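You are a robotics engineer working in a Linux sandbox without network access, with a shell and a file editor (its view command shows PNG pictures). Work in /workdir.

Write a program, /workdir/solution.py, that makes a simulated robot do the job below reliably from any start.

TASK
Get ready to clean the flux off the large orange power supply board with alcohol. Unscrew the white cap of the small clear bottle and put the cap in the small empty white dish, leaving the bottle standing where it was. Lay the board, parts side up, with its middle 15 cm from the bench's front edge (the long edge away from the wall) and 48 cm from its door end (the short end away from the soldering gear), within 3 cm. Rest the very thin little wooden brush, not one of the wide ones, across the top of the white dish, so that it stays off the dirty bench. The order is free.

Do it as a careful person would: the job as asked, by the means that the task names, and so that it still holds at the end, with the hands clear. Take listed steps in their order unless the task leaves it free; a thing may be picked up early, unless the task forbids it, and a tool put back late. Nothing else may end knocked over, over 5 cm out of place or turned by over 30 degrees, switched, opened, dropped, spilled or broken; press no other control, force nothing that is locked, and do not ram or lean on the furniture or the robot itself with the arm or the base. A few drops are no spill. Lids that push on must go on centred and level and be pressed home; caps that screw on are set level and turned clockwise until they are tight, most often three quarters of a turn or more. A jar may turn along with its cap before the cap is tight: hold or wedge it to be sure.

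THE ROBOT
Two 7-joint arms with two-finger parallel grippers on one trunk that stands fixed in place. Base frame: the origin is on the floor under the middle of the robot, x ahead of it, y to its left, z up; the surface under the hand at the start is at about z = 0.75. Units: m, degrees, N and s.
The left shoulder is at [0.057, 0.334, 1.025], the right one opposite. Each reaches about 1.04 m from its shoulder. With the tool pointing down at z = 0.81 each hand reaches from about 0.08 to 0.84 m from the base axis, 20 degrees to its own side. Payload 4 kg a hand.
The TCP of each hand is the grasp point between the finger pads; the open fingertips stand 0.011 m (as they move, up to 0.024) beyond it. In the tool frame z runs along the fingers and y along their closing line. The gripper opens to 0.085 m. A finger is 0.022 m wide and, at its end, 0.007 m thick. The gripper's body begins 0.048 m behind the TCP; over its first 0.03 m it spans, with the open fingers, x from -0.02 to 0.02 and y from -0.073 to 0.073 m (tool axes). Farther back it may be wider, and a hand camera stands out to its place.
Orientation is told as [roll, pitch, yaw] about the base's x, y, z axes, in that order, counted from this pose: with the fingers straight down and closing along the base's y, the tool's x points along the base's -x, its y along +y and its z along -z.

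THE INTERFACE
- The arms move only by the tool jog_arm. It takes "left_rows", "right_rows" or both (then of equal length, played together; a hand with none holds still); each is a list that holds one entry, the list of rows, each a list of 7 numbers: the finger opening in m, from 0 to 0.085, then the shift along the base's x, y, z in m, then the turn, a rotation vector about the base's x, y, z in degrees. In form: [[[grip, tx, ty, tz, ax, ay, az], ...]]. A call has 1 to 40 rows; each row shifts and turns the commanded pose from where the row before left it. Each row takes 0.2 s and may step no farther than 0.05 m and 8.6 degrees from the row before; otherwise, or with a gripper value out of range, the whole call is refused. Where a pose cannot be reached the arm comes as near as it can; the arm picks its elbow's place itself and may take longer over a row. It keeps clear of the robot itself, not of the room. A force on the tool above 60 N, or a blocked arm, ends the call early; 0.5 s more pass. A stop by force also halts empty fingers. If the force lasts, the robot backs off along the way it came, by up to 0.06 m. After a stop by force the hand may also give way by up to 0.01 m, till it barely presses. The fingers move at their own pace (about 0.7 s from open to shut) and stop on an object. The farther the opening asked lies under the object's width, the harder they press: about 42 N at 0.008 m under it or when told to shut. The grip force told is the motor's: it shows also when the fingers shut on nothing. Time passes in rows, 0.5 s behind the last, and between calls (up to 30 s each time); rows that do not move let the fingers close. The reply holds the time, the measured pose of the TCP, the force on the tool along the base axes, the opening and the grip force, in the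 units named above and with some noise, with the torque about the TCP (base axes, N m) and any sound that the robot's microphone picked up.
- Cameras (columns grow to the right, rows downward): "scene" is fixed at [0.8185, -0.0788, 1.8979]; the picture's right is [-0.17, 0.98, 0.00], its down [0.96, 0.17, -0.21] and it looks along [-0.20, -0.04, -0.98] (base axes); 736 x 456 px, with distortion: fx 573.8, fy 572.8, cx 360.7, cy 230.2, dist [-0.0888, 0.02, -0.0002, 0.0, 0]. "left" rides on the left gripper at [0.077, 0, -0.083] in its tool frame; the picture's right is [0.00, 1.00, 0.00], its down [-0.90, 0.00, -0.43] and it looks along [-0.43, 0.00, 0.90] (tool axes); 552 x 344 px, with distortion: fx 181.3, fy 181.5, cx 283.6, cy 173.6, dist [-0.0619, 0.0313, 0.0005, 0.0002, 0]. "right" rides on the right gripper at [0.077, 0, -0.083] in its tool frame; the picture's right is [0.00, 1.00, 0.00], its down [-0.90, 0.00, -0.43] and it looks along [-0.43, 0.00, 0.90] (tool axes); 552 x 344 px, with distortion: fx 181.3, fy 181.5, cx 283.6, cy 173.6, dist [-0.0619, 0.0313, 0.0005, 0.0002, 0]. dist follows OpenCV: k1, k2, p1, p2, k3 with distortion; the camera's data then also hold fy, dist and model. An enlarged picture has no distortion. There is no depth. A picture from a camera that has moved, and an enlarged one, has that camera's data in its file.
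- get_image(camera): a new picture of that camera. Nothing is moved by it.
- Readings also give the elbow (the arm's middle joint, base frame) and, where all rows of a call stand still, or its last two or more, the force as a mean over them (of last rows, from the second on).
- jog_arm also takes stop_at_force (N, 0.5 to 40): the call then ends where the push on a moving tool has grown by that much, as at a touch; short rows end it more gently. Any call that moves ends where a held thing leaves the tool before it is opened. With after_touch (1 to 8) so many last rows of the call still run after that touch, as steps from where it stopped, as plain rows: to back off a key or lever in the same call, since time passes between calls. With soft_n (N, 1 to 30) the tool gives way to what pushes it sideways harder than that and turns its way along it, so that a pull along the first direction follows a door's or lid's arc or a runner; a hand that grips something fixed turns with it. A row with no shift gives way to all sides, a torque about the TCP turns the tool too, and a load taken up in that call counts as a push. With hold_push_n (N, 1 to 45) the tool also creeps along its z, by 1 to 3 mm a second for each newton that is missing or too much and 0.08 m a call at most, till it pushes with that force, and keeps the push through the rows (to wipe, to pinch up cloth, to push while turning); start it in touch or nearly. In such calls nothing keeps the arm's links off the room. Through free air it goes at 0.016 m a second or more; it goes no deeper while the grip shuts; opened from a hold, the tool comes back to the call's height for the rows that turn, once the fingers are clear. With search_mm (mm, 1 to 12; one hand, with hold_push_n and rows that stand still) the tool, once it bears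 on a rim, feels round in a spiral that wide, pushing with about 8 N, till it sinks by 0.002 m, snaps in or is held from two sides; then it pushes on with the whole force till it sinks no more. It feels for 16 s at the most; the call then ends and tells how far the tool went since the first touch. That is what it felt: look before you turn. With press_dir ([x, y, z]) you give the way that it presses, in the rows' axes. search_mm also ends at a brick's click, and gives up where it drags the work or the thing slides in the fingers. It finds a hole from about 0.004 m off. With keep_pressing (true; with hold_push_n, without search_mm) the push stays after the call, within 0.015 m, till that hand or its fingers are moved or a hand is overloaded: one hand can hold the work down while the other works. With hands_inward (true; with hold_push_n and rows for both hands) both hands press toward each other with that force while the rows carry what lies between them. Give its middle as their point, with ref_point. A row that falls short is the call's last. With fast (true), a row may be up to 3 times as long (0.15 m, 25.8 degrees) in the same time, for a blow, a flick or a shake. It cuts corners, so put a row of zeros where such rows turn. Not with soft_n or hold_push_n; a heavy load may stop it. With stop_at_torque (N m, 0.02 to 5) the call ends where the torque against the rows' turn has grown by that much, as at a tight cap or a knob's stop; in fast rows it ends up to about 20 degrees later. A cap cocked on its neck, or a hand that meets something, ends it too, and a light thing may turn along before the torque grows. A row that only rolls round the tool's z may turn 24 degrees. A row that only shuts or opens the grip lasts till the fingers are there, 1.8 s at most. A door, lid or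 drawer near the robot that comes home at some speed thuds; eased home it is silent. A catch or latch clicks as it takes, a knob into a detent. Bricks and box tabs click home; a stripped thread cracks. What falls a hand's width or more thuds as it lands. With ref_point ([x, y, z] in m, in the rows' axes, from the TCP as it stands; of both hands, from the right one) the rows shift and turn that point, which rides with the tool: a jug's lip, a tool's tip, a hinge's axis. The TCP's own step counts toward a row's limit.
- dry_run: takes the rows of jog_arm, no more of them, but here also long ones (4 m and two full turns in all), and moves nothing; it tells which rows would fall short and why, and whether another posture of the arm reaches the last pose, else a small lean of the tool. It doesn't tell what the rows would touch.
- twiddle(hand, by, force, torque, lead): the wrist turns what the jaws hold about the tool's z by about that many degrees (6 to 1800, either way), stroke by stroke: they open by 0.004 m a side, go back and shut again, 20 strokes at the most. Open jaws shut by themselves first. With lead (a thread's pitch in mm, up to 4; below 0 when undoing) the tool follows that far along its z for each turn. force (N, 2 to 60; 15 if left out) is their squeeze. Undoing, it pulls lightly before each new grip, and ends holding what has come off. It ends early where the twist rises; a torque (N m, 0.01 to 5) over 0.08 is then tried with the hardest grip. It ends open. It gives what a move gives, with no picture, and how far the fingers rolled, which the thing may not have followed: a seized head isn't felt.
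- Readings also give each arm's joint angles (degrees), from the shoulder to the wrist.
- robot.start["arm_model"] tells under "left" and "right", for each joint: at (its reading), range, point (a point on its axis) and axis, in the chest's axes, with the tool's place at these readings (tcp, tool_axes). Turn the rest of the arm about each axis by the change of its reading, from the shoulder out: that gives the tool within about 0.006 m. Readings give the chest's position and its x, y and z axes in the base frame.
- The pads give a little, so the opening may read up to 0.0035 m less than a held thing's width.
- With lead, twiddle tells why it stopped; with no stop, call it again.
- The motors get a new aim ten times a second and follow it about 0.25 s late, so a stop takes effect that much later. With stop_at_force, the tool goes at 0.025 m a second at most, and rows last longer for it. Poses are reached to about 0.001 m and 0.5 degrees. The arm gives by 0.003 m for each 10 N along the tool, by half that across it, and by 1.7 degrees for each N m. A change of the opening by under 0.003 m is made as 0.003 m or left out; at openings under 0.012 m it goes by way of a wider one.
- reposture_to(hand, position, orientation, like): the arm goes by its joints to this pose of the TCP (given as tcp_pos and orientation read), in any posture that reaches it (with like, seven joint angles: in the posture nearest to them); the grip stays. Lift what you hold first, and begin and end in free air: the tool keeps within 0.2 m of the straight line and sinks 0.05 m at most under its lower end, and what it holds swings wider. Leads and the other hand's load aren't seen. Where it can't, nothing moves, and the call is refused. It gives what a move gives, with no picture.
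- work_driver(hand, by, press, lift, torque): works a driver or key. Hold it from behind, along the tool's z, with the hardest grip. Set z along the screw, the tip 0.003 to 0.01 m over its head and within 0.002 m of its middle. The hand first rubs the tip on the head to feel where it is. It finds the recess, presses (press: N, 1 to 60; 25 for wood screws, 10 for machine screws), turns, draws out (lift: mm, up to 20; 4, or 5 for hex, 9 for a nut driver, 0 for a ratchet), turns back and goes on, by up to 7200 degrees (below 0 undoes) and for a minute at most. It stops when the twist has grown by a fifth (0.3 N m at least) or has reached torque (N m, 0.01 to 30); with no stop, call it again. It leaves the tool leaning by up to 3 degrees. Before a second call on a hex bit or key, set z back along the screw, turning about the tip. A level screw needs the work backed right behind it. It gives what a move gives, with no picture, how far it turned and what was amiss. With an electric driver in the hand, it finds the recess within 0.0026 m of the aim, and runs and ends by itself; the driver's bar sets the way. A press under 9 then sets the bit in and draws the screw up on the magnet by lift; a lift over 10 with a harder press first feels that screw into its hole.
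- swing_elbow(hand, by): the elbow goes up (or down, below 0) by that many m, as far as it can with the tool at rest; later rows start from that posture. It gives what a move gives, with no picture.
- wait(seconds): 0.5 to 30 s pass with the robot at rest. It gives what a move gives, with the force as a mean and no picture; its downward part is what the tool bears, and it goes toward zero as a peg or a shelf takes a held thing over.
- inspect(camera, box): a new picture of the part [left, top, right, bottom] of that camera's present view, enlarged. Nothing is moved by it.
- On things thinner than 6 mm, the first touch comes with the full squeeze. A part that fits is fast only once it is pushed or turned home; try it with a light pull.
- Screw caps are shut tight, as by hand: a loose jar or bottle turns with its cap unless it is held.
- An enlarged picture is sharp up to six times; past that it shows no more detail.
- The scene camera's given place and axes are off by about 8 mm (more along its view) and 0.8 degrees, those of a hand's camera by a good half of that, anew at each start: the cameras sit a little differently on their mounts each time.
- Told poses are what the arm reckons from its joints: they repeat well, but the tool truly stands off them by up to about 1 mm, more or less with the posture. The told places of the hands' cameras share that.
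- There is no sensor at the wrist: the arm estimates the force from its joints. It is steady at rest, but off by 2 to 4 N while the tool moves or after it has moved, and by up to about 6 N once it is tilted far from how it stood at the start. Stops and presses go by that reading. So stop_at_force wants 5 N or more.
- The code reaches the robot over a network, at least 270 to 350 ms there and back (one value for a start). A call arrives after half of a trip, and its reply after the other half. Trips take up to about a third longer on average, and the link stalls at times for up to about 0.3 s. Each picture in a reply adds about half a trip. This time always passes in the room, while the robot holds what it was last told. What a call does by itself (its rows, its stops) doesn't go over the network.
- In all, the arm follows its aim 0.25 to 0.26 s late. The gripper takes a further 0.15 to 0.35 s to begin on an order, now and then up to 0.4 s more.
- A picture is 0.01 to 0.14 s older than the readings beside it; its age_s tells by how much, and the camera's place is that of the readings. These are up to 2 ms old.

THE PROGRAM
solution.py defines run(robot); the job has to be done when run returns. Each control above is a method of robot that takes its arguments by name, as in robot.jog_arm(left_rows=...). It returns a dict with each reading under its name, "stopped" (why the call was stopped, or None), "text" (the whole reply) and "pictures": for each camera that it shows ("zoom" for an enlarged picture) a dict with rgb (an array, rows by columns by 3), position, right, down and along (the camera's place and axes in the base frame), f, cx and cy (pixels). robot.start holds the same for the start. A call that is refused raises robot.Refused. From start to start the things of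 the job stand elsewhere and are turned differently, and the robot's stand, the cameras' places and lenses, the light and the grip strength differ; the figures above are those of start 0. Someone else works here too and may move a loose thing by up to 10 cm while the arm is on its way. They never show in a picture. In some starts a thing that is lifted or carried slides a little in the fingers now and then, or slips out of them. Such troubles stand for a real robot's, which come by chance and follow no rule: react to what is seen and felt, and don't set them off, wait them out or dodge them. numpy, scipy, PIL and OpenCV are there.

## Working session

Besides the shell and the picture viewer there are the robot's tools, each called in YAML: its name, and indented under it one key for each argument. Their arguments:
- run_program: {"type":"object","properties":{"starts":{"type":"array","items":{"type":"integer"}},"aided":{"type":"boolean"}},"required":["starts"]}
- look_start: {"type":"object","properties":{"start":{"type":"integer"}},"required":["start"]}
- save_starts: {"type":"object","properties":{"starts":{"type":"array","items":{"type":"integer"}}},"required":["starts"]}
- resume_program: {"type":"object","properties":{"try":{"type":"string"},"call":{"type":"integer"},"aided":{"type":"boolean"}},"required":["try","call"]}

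Start 0 reads:
time: 0.0
left_tcp_pos: [0.4033, 0.2212, 1.0915]
left_orientation: [-0.1, -0.1, 0.0]
left_ft_force: [0.0, 0.0, 0.0]
left_wrist_torque: [0.0, 0.0, 0.0]
left_grip_width: 0.0853
left_gripper_force: 0.0
left_joint angles: [-39.5, 31.6, -93.0, 89.5, 31.5, 91.9, 127.1]
left_elbow: [0.218, 0.476, 1.3871]
right_tcp_pos: [0.5369, -0.0858, 0.9896]
right_orientation: [0.0, 0.0, 0.0]
right_ft_force: [0.0, 0.0, 0.0]
right_wrist_torque: [0.0, 0.0, 0.0]
right_grip_width: 0.0853
right_gripper_force: 0.1
right_joint angles: [12.4, 36.1, -27.5, 70.2, 16.2, 77.3, 141.2]
right_elbow: [0.3011, -0.283, 1.366]
chest position: [-0.0, 0.0002, 1.0248]
chest axes: [[1.0, -0.0002, 0.0], [0.0002, 1.0, 0.0], [0.0, 0.0, 1.0]]
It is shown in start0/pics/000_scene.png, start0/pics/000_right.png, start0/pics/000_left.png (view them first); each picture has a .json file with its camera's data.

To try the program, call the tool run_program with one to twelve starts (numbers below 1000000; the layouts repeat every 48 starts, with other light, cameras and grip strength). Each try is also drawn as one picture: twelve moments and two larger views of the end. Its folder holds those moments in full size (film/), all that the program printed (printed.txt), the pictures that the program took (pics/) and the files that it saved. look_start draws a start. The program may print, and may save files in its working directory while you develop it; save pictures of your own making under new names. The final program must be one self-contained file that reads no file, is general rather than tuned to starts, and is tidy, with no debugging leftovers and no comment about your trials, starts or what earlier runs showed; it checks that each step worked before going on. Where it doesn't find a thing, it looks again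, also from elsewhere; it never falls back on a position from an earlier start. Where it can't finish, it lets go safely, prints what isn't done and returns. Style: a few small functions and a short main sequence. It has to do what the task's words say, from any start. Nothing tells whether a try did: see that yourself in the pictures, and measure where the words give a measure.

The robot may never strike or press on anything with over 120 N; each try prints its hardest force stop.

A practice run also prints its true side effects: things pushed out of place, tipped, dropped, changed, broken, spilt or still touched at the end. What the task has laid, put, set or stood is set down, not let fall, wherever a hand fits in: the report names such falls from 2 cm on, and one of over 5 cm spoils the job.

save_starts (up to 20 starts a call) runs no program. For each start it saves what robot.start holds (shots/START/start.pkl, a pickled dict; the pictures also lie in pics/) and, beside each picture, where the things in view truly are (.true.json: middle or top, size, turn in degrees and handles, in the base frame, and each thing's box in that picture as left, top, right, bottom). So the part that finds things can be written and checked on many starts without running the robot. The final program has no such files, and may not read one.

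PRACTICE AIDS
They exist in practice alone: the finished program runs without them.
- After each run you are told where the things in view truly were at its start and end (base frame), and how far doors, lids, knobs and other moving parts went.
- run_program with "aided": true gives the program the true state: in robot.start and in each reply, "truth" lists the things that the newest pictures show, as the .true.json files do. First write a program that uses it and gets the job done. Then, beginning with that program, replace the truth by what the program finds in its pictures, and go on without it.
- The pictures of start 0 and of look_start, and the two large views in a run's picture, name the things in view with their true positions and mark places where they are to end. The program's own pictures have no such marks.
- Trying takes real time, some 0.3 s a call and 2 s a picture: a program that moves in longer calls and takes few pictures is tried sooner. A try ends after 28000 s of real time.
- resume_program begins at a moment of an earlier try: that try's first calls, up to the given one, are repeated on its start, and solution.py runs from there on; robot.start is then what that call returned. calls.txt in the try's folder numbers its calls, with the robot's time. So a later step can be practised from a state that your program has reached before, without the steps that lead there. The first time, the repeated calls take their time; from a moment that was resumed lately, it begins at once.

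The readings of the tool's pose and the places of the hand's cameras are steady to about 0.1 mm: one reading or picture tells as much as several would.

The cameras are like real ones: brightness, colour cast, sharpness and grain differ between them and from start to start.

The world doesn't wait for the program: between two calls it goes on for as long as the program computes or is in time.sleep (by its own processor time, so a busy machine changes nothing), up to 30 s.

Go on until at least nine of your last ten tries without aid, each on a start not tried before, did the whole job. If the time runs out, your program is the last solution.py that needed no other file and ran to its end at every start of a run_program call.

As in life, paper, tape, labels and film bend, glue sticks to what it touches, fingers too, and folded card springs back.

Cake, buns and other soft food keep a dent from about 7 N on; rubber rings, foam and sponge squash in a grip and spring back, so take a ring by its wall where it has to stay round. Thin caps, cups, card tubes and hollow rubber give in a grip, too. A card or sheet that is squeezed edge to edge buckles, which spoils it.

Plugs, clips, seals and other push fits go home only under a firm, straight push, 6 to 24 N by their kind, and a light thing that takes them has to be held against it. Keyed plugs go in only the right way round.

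```bash
cd /workdir; ls -laR . | head -50; cat start0/pics/*.json; nproc; free -g; python3 -c "import cv2, numpy, scipy; print(cv2.__version__, numpy.__version__, scipy.__version__)"
```

```text
.:
total 16
drwxr-xr-x  4 agent agent 4096 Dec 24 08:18 .
drwxr-xr-x 22 root  root  4096 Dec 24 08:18 ..
drwxr-xr-x  2 agent agent 4096 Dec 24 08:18 pics
drwxr-xr-x  3 agent agent 4096 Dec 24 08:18 start0

./pics:
total 8
drwxr-xr-x 2 agent agent 4096 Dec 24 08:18 .
drwxr-xr-x 4 agent agent 4096 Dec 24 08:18 ..

./start0:
total 12
drwxr-xr-x 3 agent agent 4096 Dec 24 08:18 .
drwxr-xr-x 4 agent agent 4096 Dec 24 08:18 ..
drwxr-xr-x 2 agent agent 4096 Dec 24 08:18 pics

./start0/pics:
total 1048
drwxr-xr-x 2 agent agent   4096 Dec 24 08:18 .
drwxr-xr-x 3 agent agent   4096 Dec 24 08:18 ..
-rw-r--r-- 1 agent agent    273 Jan  1  1970 000_left.json
-rw-r--r-- 1 agent agent 249292 Jan  1  1970 000_left.png
-rw-r--r-- 1 agent agent    272 Jan  1  1970 000_right.json
-rw-r--r-- 1 agent agent 257646 Jan  1  1970 000_right.png
-rw-r--r-- 1 agent agent    272 Jan  1  1970 000_scene.json
-rw-r--r-- 1 agent agent 542120 Jan  1  1970 000_scene.png
{"position": [0.3273, 0.2212, 1.1739], "right": [0.0003, 1.0, -0.0006], "down": [0.9023, -0.0001, 0.431], "along": [0.431, -0.0008, -0.9023], "f": 181.3, "cx": 283.6, "cy": 173.6, "fy": 181.5, "dist": [-0.0619, 0.0313, 0.0005, 0.0002, 0], "model": "radial", "age_s": 0.036}{"position": [0.4589, -0.0855, 1.0731], "right": [0.0011, 1.0, 0.0015], "down": [0.9024, -0.0017, 0.431], "along": [0.431, 0.0009, -0.9024], "f": 181.3, "cx": 283.6, "cy": 173.6, "fy": 181.5, "dist": [-0.0619, 0.0313, 0.0005, 0.0002, 0], "model": "radial", "age_s": 0.049}{"position": [0.8185, -0.0788, 1.8979], "right": [-0.1747, 0.9846, 0.0], "down": [0.9637, 0.171, -0.2051], "along":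 [-0.2019, -0.0358, -0.9787], "f": 573.8, "cx": 360.7, "cy": 230.2, "fy": 572.8, "dist": [-0.0888, 0.02, -0.0002, 0.0, 0], "model": "radial", "age_s": 0.039}2
               total        used        free      shared  buff/cache   available
Mem:               3           0           3           0           0           3
Swap:              0           0           0
4.12.0 2.3.5 1.16.1
```

View /workdir/start0/pics/000_scene.png

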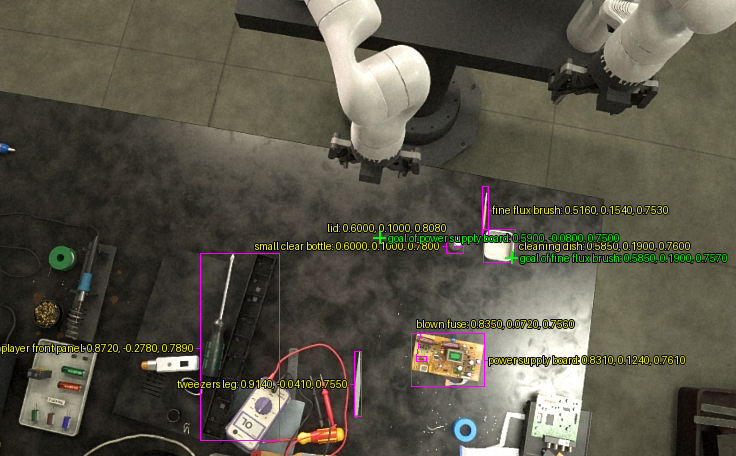

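View /workdir/start0/pics/000_right.png

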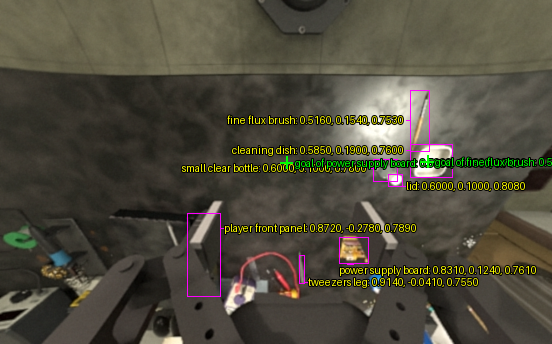

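View /workdir/start0/pics/000_left.png

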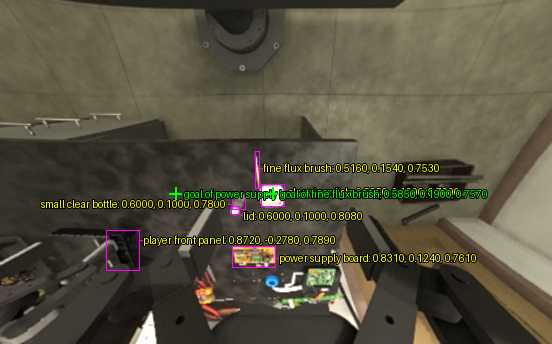

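save_starts:
  starts: [0,1,2,3,4,5,6,7,8,9,10,11,12,13,14,15,16,17,18,19]

```text
shots/0: start.pkl, pics/000_scene.true.json, pics/000_right.true.json, pics/000_left.true.json
shots/1: start.pkl, pics/000_scene.true.json, pics/000_right.true.json, pics/000_left.true.json
shots/2: start.pkl, pics/000_scene.true.json, pics/000_right.true.json, pics/000_left.true.json
shots/3: start.pkl, pics/000_scene.true.json, pics/000_right.true.json, pics/000_left.true.json
shots/4: start.pkl, pics/000_scene.true.json, pics/000_right.true.json, pics/000_left.true.json
shots/5: start.pkl, pics/000_scene.true.json, pics/000_right.true.json, pics/000_left.true.json
shots/6: start.pkl, pics/000_scene.true.json, pics/000_right.true.json, pics/000_left.true.json
shots/7: start.pkl, pics/000_scene.true.json, pics/000_right.true.json, pics/000_left.true.json
shots/8: start.pkl, pics/000_scene.true.json, pics/000_right.true.json, pics/000_left.true.json
shots/9: start.pkl, pics/000_scene.true.json, pics/000_right.true.json, pics/000_left.true.json
shots/10: start.pkl, pics/000_scene.true.json, pics/000_right.true.json, pics/000_left.true.json
shots/11: start.pkl, pics/000_scene.true.json, pics/000_right.true.json, pics/000_left.true.json
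shots/12: start.pkl, pics/000_scene.true.json, pics/000_right.true.json, pics/000_left.true.json
shots/13: start.pkl, pics/000_scene.true.json, pics/000_right.true.json, pics/000_left.true.json
shots/14: start.pkl, pics/000_scene.true.json, pics/000_right.true.json, pics/000_left.true.json
shots/15: start.pkl, pics/000_scene.true.json, pics/000_right.true.json, pics/000_left.true.json
shots/16: start.pkl, pics/000_scene.true.json, pics/000_right.true.json, pics/000_left.true.json
shots/17: start.pkl, pics/000_scene.true.json, pics/000_right.true.json, pics/000_left.true.json
shots/18: start.pkl, pics/000_scene.true.json, pics/000_right.true.json, pics/000_left.true.json
shots/19: start.pkl, pics/000_scene.true.json, pics/000_right.true.json, pics/000_left.true.json
```

```bash
cd /workdir; ls -R shots/0; cat shots/0/pics/000_scene.true.json; echo; python3 -c "
import pickle
d=pickle.load(open('shots/0/start.pkl','rb'))
for k,v in d.items():
    if k=='pictures':
        for c,p in v.items(): print(c,{a:(b if a!='rgb' else b.shape) for a,b in p.items()})
    else: print(k,v)
"
```

```text
shots/0:
pics
start.pkl

shots/0/pics:
000_left.json
000_left.png
000_left.true.json
000_right.json
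000_right.png
000_right.true.json
000_scene.json
000_scene.png
000_scene.true.json
{"time_s": 0.0, "things": [{"name": "small clear bottle", "centre": [0.6, 0.1, 0.78], "size": [0.029, 0.029, 0.06], "yaw": -90.0, "tilt": 0, "foot_top_z": [0.75, 0.81], "box": [446, 236, 463, 253]}, {"name": "cleaning dish", "centre": [0.585, 0.19, 0.76], "size": [0.06, 0.06, 0.02], "yaw": 92.0, "tilt": 0, "foot_top_z": [0.75, 0.77], "box": [483, 229, 515, 262]}, {"name": "power supply board", "centre": [0.831, 0.124, 0.761], "size": [0.135, 0.094, 0.022], "yaw": 90.0, "tilt": 0, "foot_top_z": [0.75, 0.772], "box": [411, 333, 484, 386]}, {"name": "workbench front", "top": [0.57, -0.12, 0.75], "size": [1.0, 0.24], "yaw": -90.0}, {"name": "fine flux brush", "centre": [0.516, 0.154, 0.753], "size": [0.103, 0.005, 0.005], "yaw": -178.0, "tilt": 0, "foot_top_z": [0.75, 0.755], "box": [482, 186, 488, 235]}, {"name": "lid", "centre": [0.6, 0.1, 0.808], "size": [0.018, 0.018, 0.01], "yaw": -90.0, "tilt": 0, "foot_top_z": [0.803, 0.813], "box": [453, 236, 463, 246]}, {"name": "blown fuse", "centre": [0.835, 0.072, 0.756], "size": [0.02, 0.005, 0.005], "yaw": 90.0, "tilt": 0, "foot_top_z": [0.754, 0.759], "box": [416, 356, 426, 361]}, {"name": "player front panel", "centre": [0.872, -0.278, 0.789], "size": [0.355, 0.04, 0.018], "yaw": -5.0, "tilt": 0, "foot_top_z": [0.78, 0.798], "box": [200, 253, 279, 440]}, {"name": "tweezers leg", "centre": [0.914, -0.041, 0.755], "moves": "turns", "axis": [0.12, -0.99, 0.0], "pivot": [0.955, -0.035, 0.751], "now": -0.0, "shut_open": [0.0, 4.0], "box": [354, 351, 361, 416]}]}
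stopped None
text time: 0.0
left_tcp_pos: [0.4033, 0.2212, 1.0915]
left_orientation: [-0.1, -0.1, 0.0]
left_ft_force: [0.0, 0.0, 0.0]
left_wrist_torque: [0.0, 0.0, 0.0]
left_grip_width: 0.0853
left_gripper_force: 0.0
left_joint angles: [-39.5, 31.6, -93.0, 89.5, 31.5, 91.9, 127.1]
left_elbow: [0.218, 0.476, 1.3871]
right_tcp_pos: [0.5369, -0.0858, 0.9896]
right_orientation: [0.0, 0.0, 0.0]
right_ft_force: [0.0, 0.0, 0.0]
right_wrist_torque: [0.0, 0.0, 0.0]
right_grip_width: 0.0853
right_gripper_force: 0.1
right_joint angles: [12.4, 36.1, -27.5, 70.2, 16.2, 77.3, 141.2]
right_elbow: [0.3011, -0.283, 1.366]
chest position: [-0.0, 0.0002, 1.0248]
chest axes: [[1.0, -0.0002, 0.0], [0.0002, 1.0, 0.0], [0.0, 0.0, 1.0]]
time 0.0
left_tcp_pos [0.4033, 0.2212, 1.0915]
left_orientation [-0.1, -0.1, 0.0]
left_ft_force [0.0, 0.0, 0.0]
left_wrist_torque [0.0, 0.0, 0.0]
left_grip_width 0.0853
left_gripper_force 0.0
left_joint angles [-39.5, 31.6, -93.0, 89.5, 31.5, 91.9, 127.1]
left_elbow [0.218, 0.476, 1.3871]
right_tcp_pos [0.5369, -0.0858, 0.9896]
right_orientation [0.0, 0.0, 0.0]
right_ft_force [0.0, 0.0, 0.0]
right_wrist_torque [0.0, 0.0, 0.0]
right_grip_width 0.0853
right_gripper_force 0.1
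right_joint angles [12.4, 36.1, -27.5, 70.2, 16.2, 77.3, 141.2]
right_elbow [0.3011, -0.283, 1.366]
chest position [-0.0, 0.0002, 1.0248]
chest axes [[1.0, -0.0002, 0.0], [0.0002, 1.0, 0.0], [0.0, 0.0, 1.0]]
scene {'position': array([ 0.8185, -0.0788,  1.8979]), 'right': array([-0.1747,  0.9846,  0.    ]), 'down': array([ 0.9637,  0.171 , -0.2051]), 'along': array([-0.2019, -0.0358, -0.9787]), 'f': 573.8, 'cx': 360.7, 'cy': 230.2, 'fy': 572.8, 'dist': array([-0.0888,  0.02  , -0.0002,  0.    ,  0.    ]), 'model': 'radial', 'age_s': 0.039, 'rgb': (456, 736, 3)}
right {'position': array([ 0.4589, -0.0855,  1.0731]), 'right': array([0.0011, 1.    , 0.0015]), 'down': array([ 0.9024, -0.0017,  0.431 ]), 'along': array([ 4.310e-01,  9.000e-04, -9.024e-01]), 'f': 181.3, 'cx': 283.6, 'cy': 173.6, 'fy': 181.5, 'dist': array([-0.0619,  0.0313,  0.0005,  0.0002,  0.    ]), 'model': 'radial', 'age_s': 0.049, 'rgb': (344, 552, 3)}
left {'position': array([0.3273, 0.2212, 1.1739]), 'right': array([ 3.e-04,  1.e+00, -6.e-04]), 'down': array([ 9.023e-01, -1.000e-04,  4.310e-01]), 'along': array([ 4.310e-01, -8.000e-04, -9.023e-01]), 'f': 181.3, 'cx': 283.6, 'cy': 173.6, 'fy': 181.5, 'dist': array([-0.0619,  0.0313,  0.0005,  0.0002,  0.    ]), 'model': 'radial', 'age_s': 0.036, 'rgb': (344, 552, 3)}
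arm_model {'left': {'at': [-39.45, 31.56, -93.04, 89.52, 31.53, 91.89, 127.09], 'range': [[-175.0, 175.0], [-126.0, 126.0], [-175.0, 175.0], [2.0, 145.0], [-175.0, 175.0], [-117.0, 117.0], [-175.0, 175.0]], 'point': [[0.06, 0.33, -0.1284], [0.0566, 0.3341, 0.0], [0.1376, 0.409, 0.1793], [0.2182, 0.4758, 0.3618], [0.3395, 0.3065, 0.3725], [0.4032, 0.222, 0.3762], [0.4032, 0.2216, 0.2087]], 'axis': [[0.0, 0.0, -1.0], [-0.6355, 0.7721, 0.0], [0.4042, 0.3326, 0.8521], [0.6907, 0.4997, -0.5227], [0.603, -0.797, 0.0349], [0.7975, 0.6033, -0.0001], [0.001, -0.0016, -1.0]], 'slides': [False, False, False, False, False, False, False], 'tcp': [0.4034, 0.2214, 0.0667], 'tool_axes': [[-1.0, -0.0004, -0.001], [-0.0004, 1.0, -0.0016], [0.001, -0.0016, -1.0]]}, 'right': {'at': [12.36, 36.12, -27.49, 70.24, 16.18, 77.29, 141.17], 'range': [[-175.0, 175.0], [-126.0, 126.0], [-175.0, 175.0], [2.0, 145.0], [-175.0, 175.0], [-117.0, 117.0], [-175.0, 175.0]], 'point': [[0.06, -0.33, -0.1284], [0.0612, -0.3353, 0.0], [0.1837, -0.3149, 0.1699], [0.3013, -0.2834, 0.3416], [0.4563, -0.1509, 0.2977], [0.5367, -0.0861, 0.2745], [0.5367, -0.0858, 0.107]], 'axis': [[0.0, 0.0, 1.0], [-0.214, 0.9768, 0.0], [-0.5759, -0.1262, -0.8077], [-0.5541, 0.7868, 0.2721], [-0.7605, -0.6113, 0.219], [-0.6265, 0.7794, 0.0002], [-0.0006, -0.0007, 1.0]], 'slides': [False, False, False, False, False, False, False], 'tcp': [0.5368, -0.0857, -0.035], 'tool_axes': [[-1.0, 0.0006, -0.0006], [0.0006, 1.0, 0.0007], [0.0006, 0.0007, -1.0]]}}
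```

save_starts:
  starts: [20,21,22,23,24,25,26,27,28,29,30,31,32,33,34,35,36,37]

```text
shots/20: start.pkl, pics/000_scene.true.json, pics/000_right.true.json, pics/000_left.true.json
shots/21: start.pkl, pics/000_scene.true.json, pics/000_right.true.json, pics/000_left.true.json
shots/22: start.pkl, pics/000_scene.true.json, pics/000_right.true.json, pics/000_left.true.json
shots/23: start.pkl, pics/000_scene.true.json, pics/000_right.true.json, pics/000_left.true.json
shots/24: start.pkl, pics/000_scene.true.json, pics/000_right.true.json, pics/000_left.true.json
shots/25: start.pkl, pics/000_scene.true.json, pics/000_right.true.json, pics/000_left.true.json
shots/26: start.pkl, pics/000_scene.true.json, pics/000_right.true.json, pics/000_left.true.json
shots/27: start.pkl, pics/000_scene.true.json, pics/000_right.true.json, pics/000_left.true.json
shots/28: start.pkl, pics/000_scene.true.json, pics/000_right.true.json, pics/000_left.true.json
shots/29: start.pkl, pics/000_scene.true.json, pics/000_right.true.json, pics/000_left.true.json
shots/30: start.pkl, pics/000_scene.true.json, pics/000_right.true.json, pics/000_left.true.json
shots/31: start.pkl, pics/000_scene.true.json, pics/000_right.true.json, pics/000_left.true.json
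shots/32: start.pkl, pics/000_scene.true.json, pics/000_right.true.json, pics/000_left.true.json
shots/33: start.pkl, pics/000_scene.true.json, pics/000_right.true.json, pics/000_left.true.json
shots/34: start.pkl, pics/000_scene.true.json, pics/000_right.true.json, pics/000_left.true.json
shots/35: start.pkl, pics/000_scene.true.json, pics/000_right.true.json, pics/000_left.true.json
shots/36: start.pkl, pics/000_scene.true.json, pics/000_right.true.json, pics/000_left.true.json
shots/37: start.pkl, pics/000_scene.true.json, pics/000_right.true.json, pics/000_left.true.json
```

```bash
cd /workdir; mkdir -p dev; cat > dev/summ.py <<'E'
import json,pickle,glob,os
for s in sorted(int(x) for x in os.listdir('shots')):
    T={}
    for c in ('scene','left','right'):
        for t in json.load(open(f'shots/{s}/pics/000_{c}.true.json'))['things']:
            T[t['name']]=t
    d=pickle.load(open(f'shots/{s}/start.pkl','rb'))
    o=f'{s:2d} '
    for n in ('small clear bottle','cleaning dish','power supply board','fine flux brush','workbench front','blown fuse'):
        t=T.get(n)
        if t is None: o+=f'| {n[:5]} none ';continue
        p=t.get('centre',t.get('top'))
        o+=f"| {n.split()[-1][:4]} {p[0]:.3f} {p[1]:6.3f} {p[2]:.3f} {t['yaw']:5.0f} "
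    print(o)
    print('     ',d['left_tcp_pos'],d['right_tcp_pos'],d['left_orientation'],d['right_orientation'],d['pictures']['scene']['position'],d['pictures']['scene']['right'], sorted(set(T)-{'small clear bottle','cleaning dish','power supply board','fine flux brush','workbench front','blown fuse','lid'}))
E
python3 dev/summ.py
```

```text
 0 | bott 0.600  0.100 0.780   -90 | dish 0.585  0.190 0.760    92 | boar 0.831  0.124 0.761    90 | brus 0.516  0.154 0.753  -178 | fron 0.570 -0.120 0.750   -90 | fuse 0.835  0.072 0.756    90 
      [0.4033, 0.2212, 1.0915] [0.5369, -0.0858, 0.9896] [-0.1, -0.1, 0.0] [0.0, 0.0, 0.0] [ 0.8185 -0.0788  1.8979] [-0.1747  0.9846  0.    ] ['player front panel', 'tweezers leg']
 1 | bott 0.700  0.050 0.780   -90 | dish 0.799  0.089 0.760    59 | boar 0.964  0.002 0.761    90 | brus 0.625  0.029 0.753   -53 | fron 0.670 -0.170 0.750   -90 | blown none 
      [0.5081, 0.1929, 1.017] [0.4127, -0.2024, 1.094] [0.0, 0.0, 0.0] [0.1, -0.1, 0.0] [ 0.8895 -0.1657  1.9064] [-0.0515  0.9987  0.    ] []
 2 | bott 0.650  0.000 0.780   -90 | dish 0.648  0.174 0.760    30 | boar 0.878 -0.023 0.761    90 | brus 0.744 -0.254 0.753   118 | fron 0.620 -0.220 0.750   -90 | blown none 
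      [0.4392, 0.1365, 1.0937] [0.4709, -0.2716, 1.0335] [-0.1, 0.0, 0.0] [0.1, -0.1, -0.1] [ 0.8374 -0.2402  1.9047] [0.1556 0.9878 0.    ] []
 3 | bott 0.700  0.050 0.780   -90 | dish 0.737  0.277 0.760   -95 | boar 0.956  0.086 0.761    90 | brus 0.652  0.118 0.753    -5 | fron 0.670 -0.170 0.750   -90 | blown none 
      [0.5417, 0.3152, 0.9921] [0.4469, -0.1073, 1.04] [0.0, 0.0, 0.0] [0.0, 0.0, -0.1] [ 0.9727 -0.4113  1.8629] [0.8142 0.5806 0.    ] []
 4 | bott 0.700  0.000 0.780   -90 | dish 0.945 -0.036 0.760  -139 | boar 0.894 -0.171 0.761    90 | brus 0.794  0.189 0.753    95 | fron 0.670 -0.220 0.750   -90 | blown none 
      [0.4908, 0.2333, 1.0679] [0.5088, -0.1899, 1.0074] [-0.1, -0.1, 0.0] [0.0, 0.0, 0.0] [1.0007 0.0333 1.8464] [-0.4115  0.9114  0.    ] []
 5 | bott 0.700  0.050 0.780   -90 | dish 0.777  0.203 0.760     1 | boar 0.916 -0.105 0.762    90 | brus 0.611  0.123 0.753   149 | fron 0.670 -0.170 0.750   -90 | blown none 
      [0.4916, 0.2318, 1.0509] [0.493, -0.2291, 1.0644] [0.0, 0.0, 0.0] [0.1, -0.1, 0.0] [0.7757 0.0657 1.8884] [-0.762   0.6476  0.    ] []
 6 | bott 0.600  0.100 0.780   -90 | dish 0.956  0.087 0.760   -53 | boar 0.784 -0.082 0.761    90 | brus 0.571  0.188 0.753    90 | fron 0.570 -0.120 0.750   -90 | blown none 
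      [0.4564, 0.2954, 1.0392] [0.5284, -0.1255, 1.0296] [-0.1, -0.1, 0.0] [0.0, 0.0, 0.0] [0.7167 0.1563 1.9022] [-0.8132  0.582   0.    ] ['player front panel']
 7 | bott 0.650  0.000 0.780   -90 | dish 0.777  0.248 0.760   -30 | boar 0.904  0.023 0.761    90 | brus 0.727  0.108 0.753   -78 | fron 0.620 -0.220 0.750   -90 | blown none 
      [0.4304, 0.1603, 1.0626] [0.4343, -0.1511, 1.0721] [0.0, 0.0, -0.1] [0.0, 0.0, 0.0] [ 0.8857 -0.4151  1.8768] [0.8288 0.5596 0.    ] []
 8 | bott 0.650  0.050 0.780   -90 | dish 0.626  0.237 0.760    93 | boar 0.897  0.084 0.761    90 | brus 0.601  0.117 0.753  -161 | fron 0.620 -0.170 0.750   -90 | blown none 
      [0.4932, 0.2296, 0.9863] [0.4382, -0.1388, 1.0659] [0.0, -0.1, 0.0] [0.1, -0.1, -0.1] [ 0.9671 -0.2272  1.8719] [0.1852 0.9827 0.    ] []
 9 | bott 0.700  0.050 0.780   -90 | dish 0.675  0.134 0.760  -148 | boar 0.909  0.015 0.761    90 | brus 0.564  0.055 0.753    81 | fron 0.670 -0.170 0.750   -90 | blown none 
      [0.5081, 0.1929, 0.996] [0.5031, -0.2057, 1.0519] [0.0, 0.0, 0.0] [0.0, 0.0, 0.0] [ 0.8564 -0.033   1.8929] [-0.5346  0.8451  0.    ] []
10 | bott 0.650  0.000 0.780   -90 | dish 0.538  0.086 0.760    41 | boar 0.891  0.045 0.761    90 | brus 0.743  0.151 0.753    34 | fron 0.620 -0.220 0.750   -90 | blown none 
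      [0.4721, 0.269, 1.0578] [0.5193, -0.1605, 1.0156] [0.0, 0.0, 0.0] [0.0, -0.1, 0.0] [ 0.9286 -0.2782  1.8595] [0.2315 0.9728 0.    ] []
11 | bott 0.650  0.050 0.780   -90 | dish 0.638  0.174 0.760  -177 | boar 0.864 -0.039 0.762    90 | brus 0.745  0.073 0.753   -45 | fron 0.620 -0.170 0.750   -90 | blown none 
      [0.4223, 0.1824, 1.0664] [0.4957, -0.224, 0.9898] [0.0, 0.0, 0.1] [0.0, 0.0, -0.1] [ 0.991  -0.1644  1.8583] [-0.0522  0.9986  0.    ] []
12 | bott 0.700  0.000 0.780   -90 | dish 0.843  0.098 0.760   -63 | boar 0.903 -0.098 0.761    90 | brus 0.621 -0.077 0.753    13 | fron 0.670 -0.220 0.750   -90 | blown none 
      [0.5032, 0.2056, 1.0022] [0.4613, -0.2875, 1.0918] [-0.1, -0.1, 0.0] [0.0, 0.0, 0.0] [ 0.992  -0.0668  1.8597] [-0.3461  0.9382  0.    ] []
13 | bott 0.650  0.000 0.780   -90 | dish 0.753  0.242 0.760   -68 | boar 0.829 -0.183 0.761    90 | brus 0.729  0.126 0.753   -13 | fron 0.620 -0.220 0.750   -90 | blown none 
      [0.4218, 0.1819, 1.0909] [0.4807, -0.2555, 1.0818] [0.0, 0.0, -0.1] [0.0, -0.2, -0.2] [0.751  0.0361 1.8732] [-0.7156  0.6985  0.    ] []
14 | bott 0.650  0.050 0.780   -90 | dish 0.720  0.194 0.760  -121 | boar 0.859  0.008 0.761    90 | brus 0.705  0.090 0.753    69 | fron 0.620 -0.170 0.750   -90 | blown none 
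      [0.428, 0.1681, 1.0576] [0.5148, -0.1754, 1.0096] [0.0, 0.0, -0.1] [0.1, -0.1, 0.0] [ 0.7758 -0.0937  1.9074] [-0.3157  0.9488  0.    ] []
15 | bott 0.600  0.000 0.780   -90 | dish 0.647  0.213 0.760    23 | boar 0.809 -0.146 0.761    90 | brus 0.513  0.182 0.753   149 | fron 0.570 -0.220 0.750   -90 | blown none 
      [0.4248, 0.1769, 1.0771] [0.485, -0.2451, 1.0735] [0.0, -0.1, 0.1] [0.1, 0.0, 0.0] [0.7917 0.0068 1.8726] [-0.5528  0.8333  0.    ] []
16 | bott 0.650  0.000 0.780   -90 | dish 0.704  0.146 0.760   176 | boar 0.876 -0.097 0.762    90 | brus 0.575  0.122 0.753    78 | fron 0.620 -0.220 0.750   -90 | blown none 
      [0.496, 0.223, 1.0187] [0.5066, -0.1958, 1.0505] [-0.1, -0.1, 0.1] [0.0, -0.1, 0.0] [ 0.7456 -0.1857  1.9163] [-0.2417  0.9704  0.    ] []
17 | bott 0.650  0.000 0.780   -90 | dish 0.882  0.014 0.760   -42 | boar 0.858 -0.134 0.761    90 | brus 0.582  0.164 0.753   156 | fron 0.620 -0.220 0.750   -90 | blown none 
      [0.4926, 0.2315, 1.0286] [0.4783, -0.258, 1.0609] [0.0, -0.1, 0.1] [0.0, 0.0, 0.0] [ 0.8444 -0.5689  1.8389] [0.9428 0.3335 0.    ] []
18 | bott 0.650  0.000 0.780   -90 | dish 0.907  0.121 0.760    -4 | boar 0.840 -0.074 0.761    90 | brus 0.727 -0.028 0.753    45 | fron 0.620 -0.220 0.750   -90 | blown none 
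      [0.4879, 0.24, 1.0295] [0.4236, -0.1792, 1.0941] [-0.1, -0.1, 0.0] [0.0, -0.1, 0.0] [ 0.7645 -0.3493  1.9097] [0.928  0.3726 0.    ] []
19 | bott 0.600  0.050 0.780   -90 | dish 0.711  0.233 0.760   -12 | boar 0.889  0.002 0.761    90 | brus 0.591  0.108 0.753   -22 | fron 0.570 -0.170 0.750   -90 | blown none 
      [0.4805, 0.2538, 0.9956] [0.4299, -0.1627, 1.0618] [-0.1, 0.0, 0.0] [0.0, 0.0, 0.0] [0.6024 0.0628 1.9027] [-0.989  -0.1477  0.    ] []
20 | bott 0.700  0.050 0.780   -90 | dish 0.634  0.040 0.760   -78 | boar 0.890 -0.006 0.761    90 | brus 0.607  0.129 0.753   113 | fron 0.670 -0.170 0.750   -90 | blown none 
      [0.499, 0.2153, 1.0615] [0.439, -0.1356, 1.0773] [0.0, 0.0, 0.0] [0.0, 0.0, 0.0] [ 0.775  -0.1338  1.9065] [-0.1726  0.985   0.    ] []
21 | bott 0.650  0.050 0.780   -90 | dish 0.566  0.053 0.760    97 | boar 0.887  0.035 0.761    90 | brus 0.635  0.178 0.753    22 | fron 0.620 -0.170 0.750   -90 | blown none 
      [0.509, 0.1917, 1.0234] [0.5062, -0.1983, 1.0216] [0.0, -0.2, -0.2] [0.0, 0.0, -0.1] [ 0.6908 -0.129   1.9098] [ 0.     -0.9996 -0.0293] []
22 | bott 0.650  0.100 0.780   -90 | dish 0.530  0.183 0.760   -82 | boar 0.900  0.071 0.761    90 | brus 0.618  0.240 0.753    70 | fron 0.620 -0.120 0.750   -90 | blown none 
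      [0.5239, 0.3162, 1.0497] [0.5252, -0.1404, 1.0204] [0.0, 0.0, -0.1] [0.1, 0.0, 0.0] [0.8183 0.0531 1.8759] [-0.4973  0.8676  0.    ] []
23 | bott 0.700  0.100 0.780   -90 | dish 0.944  0.164 0.760   128 | boar 0.960  0.025 0.762    90 | brus 0.648  0.192 0.753   164 | fron 0.670 -0.120 0.750   -90 | blown none 
      [0.4814, 0.2511, 1.0155] [0.533, -0.1049, 1.0073] [0.0, 0.0, 0.0] [0.0, 0.0, 0.0] [ 0.6694 -0.0247  1.9201] [ 0.1072 -0.9942  0.    ] []
24 | bott 0.650  0.050 0.780   -90 | dish 0.882 -0.011 0.760  -118 | boar 0.838 -0.137 0.761    90 | brus 0.559  0.192 0.753   103 | fron 0.620 -0.170 0.750   -90 | blown none 
      [0.4089, 0.2106, 1.0837] [0.5053, -0.1999, 1.0157] [0.0, 0.0, 0.0] [0.0, 0.0, 0.0] [0.6923 0.0677 1.8913] [-0.9016  0.4326  0.    ] []
25 | bott 0.650  0.100 0.780   -90 | dish 0.668  0.366 0.760    76 | boar 0.909  0.047 0.761    90 | brus 0.604  0.071 0.753  -106 | fron 0.620 -0.120 0.750   -90 | blown none 
      [0.5115, 0.3633, 1.0586] [0.4403, -0.1322, 1.0877] [-0.1, -0.2, 0.0] [0.0, 0.0, 0.0] [ 0.9852 -0.0041  1.8602] [-0.149   0.9888  0.    ] []
26 | bott 0.650  0.100 0.780   -90 | dish 0.660  0.194 0.760    62 | boar 0.857  0.048 0.761    90 | brus 0.559  0.098 0.753    92 | fron 0.620 -0.120 0.750   -90 | fuse 0.861 -0.004 0.756    90 
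      [0.4751, 0.2631, 1.0273] [0.5279, -0.1282, 1.0161] [0.0, 0.0, -0.1] [0.0, 0.0, -0.1] [0.6987 0.0814 1.8964] [-0.8063  0.5915  0.    ] []
27 | bott 0.650  0.050 0.780   -90 | dish 0.787 -0.093 0.760   -88 | boar 0.928 -0.013 0.761    90 | brus 0.739  0.144 0.753   135 | fron 0.620 -0.170 0.750   -90 | blown none 
      [0.4294, 0.1646, 1.0839] [0.5156, -0.171, 1.0041] [0.0, 0.0, 0.0] [0.0, 0.0, -0.1] [ 0.8551 -0.0668  1.9084] [-0.3281  0.9446  0.    ] []
28 | bott 0.700  0.050 0.780   -90 | dish 0.786  0.182 0.760   122 | boar 0.969 -0.018 0.761    90 | brus 0.625  0.048 0.753    91 | fron 0.670 -0.170 0.750   -90 | blown none 
      [0.4738, 0.2658, 1.0236] [0.4914, -0.2319, 1.0173] [0.0, 0.0, 0.1] [0.0, 0.0, -0.1] [ 0.7621 -0.4681  1.8813] [0.9952 0.0977 0.    ] []
29 | bott 0.600  0.050 0.780   -90 | dish 0.488  0.157 0.760   -34 | boar 0.788 -0.114 0.761    90 | brus 0.637  0.194 0.753    27 | fron 0.570 -0.170 0.750   -90 | blown none 
      [0.5292, 0.2968, 1.0122] [0.4406, -0.1319, 1.0569] [0.0, 0.0, -0.1] [0.0, 0.0, 0.0] [0.8303 0.0287 1.8545] [-0.4933  0.8699  0.    ] ['main circuit board']
30 | bott 0.600  0.000 0.780   -90 | dish 0.614  0.100 0.760  -151 | boar 0.814 -0.078 0.761    90 | brus 0.554 -0.010 0.753    92 | fron 0.570 -0.220 0.750   -90 | blown none 
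      [0.4905, 0.235, 1.0404] [0.4297, -0.1633, 1.0806] [-0.2, 0.1, 0.4] [-0.1, 0.0, 0.0] [ 0.9662 -0.3372  1.842 ] [0.2813 0.9596 0.    ] []
31 | bott 0.600  0.100 0.780   -90 | dish 0.727  0.097 0.760   164 | boar 0.785 -0.090 0.761    90 | brus 0.569  0.182 0.753   -27 | fron 0.570 -0.120 0.750   -90 | blown none 
      [0.4673, 0.2772, 1.006] [0.5202, -0.1552, 1.0034] [0.0, 0.0, 0.0] [0.2, 0.0, 0.1] [0.9295 0.1997 2.1806] [-0.6302  0.7764  0.    ] ['player front panel']
32 | bott 0.650  0.100 0.780   -90 | dish 0.731  0.258 0.760    41 | boar 0.917  0.091 0.761    90 | brus 0.532 -0.024 0.753   -64 | fron 0.620 -0.120 0.750   -90 | blown none 
      [0.4875, 0.2404, 0.9923] [0.443, -0.1232, 1.0878] [0.0, 0.1, 0.0] [0.0, 0.0, -0.1] [ 0.9092 -0.046   1.8972] [-0.2445  0.9696  0.    ] []
33 | bott 0.650  0.100 0.780   -90 | dish 0.707  0.214 0.760   -89 | boar 0.848  0.025 0.761    90 | brus 0.530  0.100 0.753  -173 | fron 0.620 -0.120 0.750   -90 | blown none 
      [0.4593, 0.2891, 1.0693] [0.4472, -0.1077, 1.032] [0.0, 0.1, -0.1] [0.0, 0.0, -0.1] [ 0.7087 -0.2925  1.9   ] [1.e+00 7.e-04 0.e+00] []
34 | bott 0.700  0.100 0.780   -90 | dish 0.788  0.285 0.760    67 | boar 0.935  0.034 0.761    90 | brus 0.609  0.227 0.753   179 | fron 0.670 -0.120 0.750   -90 | blown none 
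      [0.4634, 0.2837, 1.0125] [0.4427, -0.1251, 1.0878] [0.0, 0.0, 0.0] [0.0, 0.0, 0.0] [ 7.951e-01 -1.500e-03  1.912e+00] [-0.1293  0.9916  0.    ] []
35 | bott 0.650  0.100 0.780   -90 | dish 0.701  0.330 0.760   174 | boar 0.887  0.136 0.761    90 | brus 0.720  0.221 0.753  -144 | fron 0.620 -0.120 0.750   -90 | blown none 
      [0.4593, 0.291, 1.0397] [0.4526, -0.0829, 1.0823] [0.0, 0.0, 0.0] [0.0, 0.0, -0.1] [ 0.9116 -0.3114  1.8728] [0.7143 0.6999 0.    ] []
36 | bott 0.650  0.050 0.780   -90 | dish 0.880  0.158 0.760  -145 | boar 0.846 -0.019 0.761    90 | brus 0.567 -0.040 0.753     4 | fron 0.620 -0.170 0.750   -90 | blown none 
      [0.5093, 0.1887, 1.0259] [0.4828, -0.2501, 1.034] [0.0, 0.0, 0.0] [0.0, -0.1, 0.0] [ 0.6381 -0.038   1.9117] [-0.3099 -0.9508  0.    ] []
37 | bott 0.700  0.000 0.780   -90 | dish 0.913  0.073 0.760    -3 | boar 0.922 -0.048 0.761    90 | brus 0.785 -0.026 0.753  -134 | fron 0.670 -0.220 0.750   -90 | blown none 
      [0.489, 0.2364, 1.0575] [0.4779, -0.2589, 1.0422] [-0.1, 0.0, 0.1] [0.0, -0.1, -0.1] [0.8523 0.0224 1.879 ] [-0.5322  0.8466  0.    ] []
```

```bash
cd /workdir; cat > dev/mont.py <<'E'
import sys,pickle,numpy as np,cv2
def mont(ims,cols,out):
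    h=max(i.shape[0] for i in ims);w=max(i.shape[1] for i in ims)
    rows=(len(ims)+cols-1)//cols
    M=np.zeros((rows*h,cols*w,3),np.uint8)
    for k,i in enumerate(ims):
        M[k//cols*h:k//cols*h+i.shape[0],k%cols*w:k%cols*w+i.shape[1]]=i
    cv2.imwrite(out,M[...,::-1])
if __name__=='__main__':
    cam=sys.argv[1];ims=[]
    for s in sys.argv[3:]:
        im=pickle.load(open(f'shots/{s}/start.pkl','rb'))['pictures'][cam]['rgb'].copy()
        cv2.putText(im,s,(5,20),0,0.7,(255,255,0),2);ims.append(im)
    mont(ims,2 if cam=='scene' else 3,sys.argv[2])
E
python3 dev/mont.py scene dev/m1.png 1 2 3 4 5 6; python3 -c "
import pickle,cv2
im=pickle.load(open('shots/0/start.pkl','rb'))['pictures']['scene']['rgb']
cv2.imwrite('dev/m0.png',cv2.resize(im[...,::-1],None,fx=2,fy=2,interpolation=cv2.INTER_CUBIC))"
```

```text
(no output)
```

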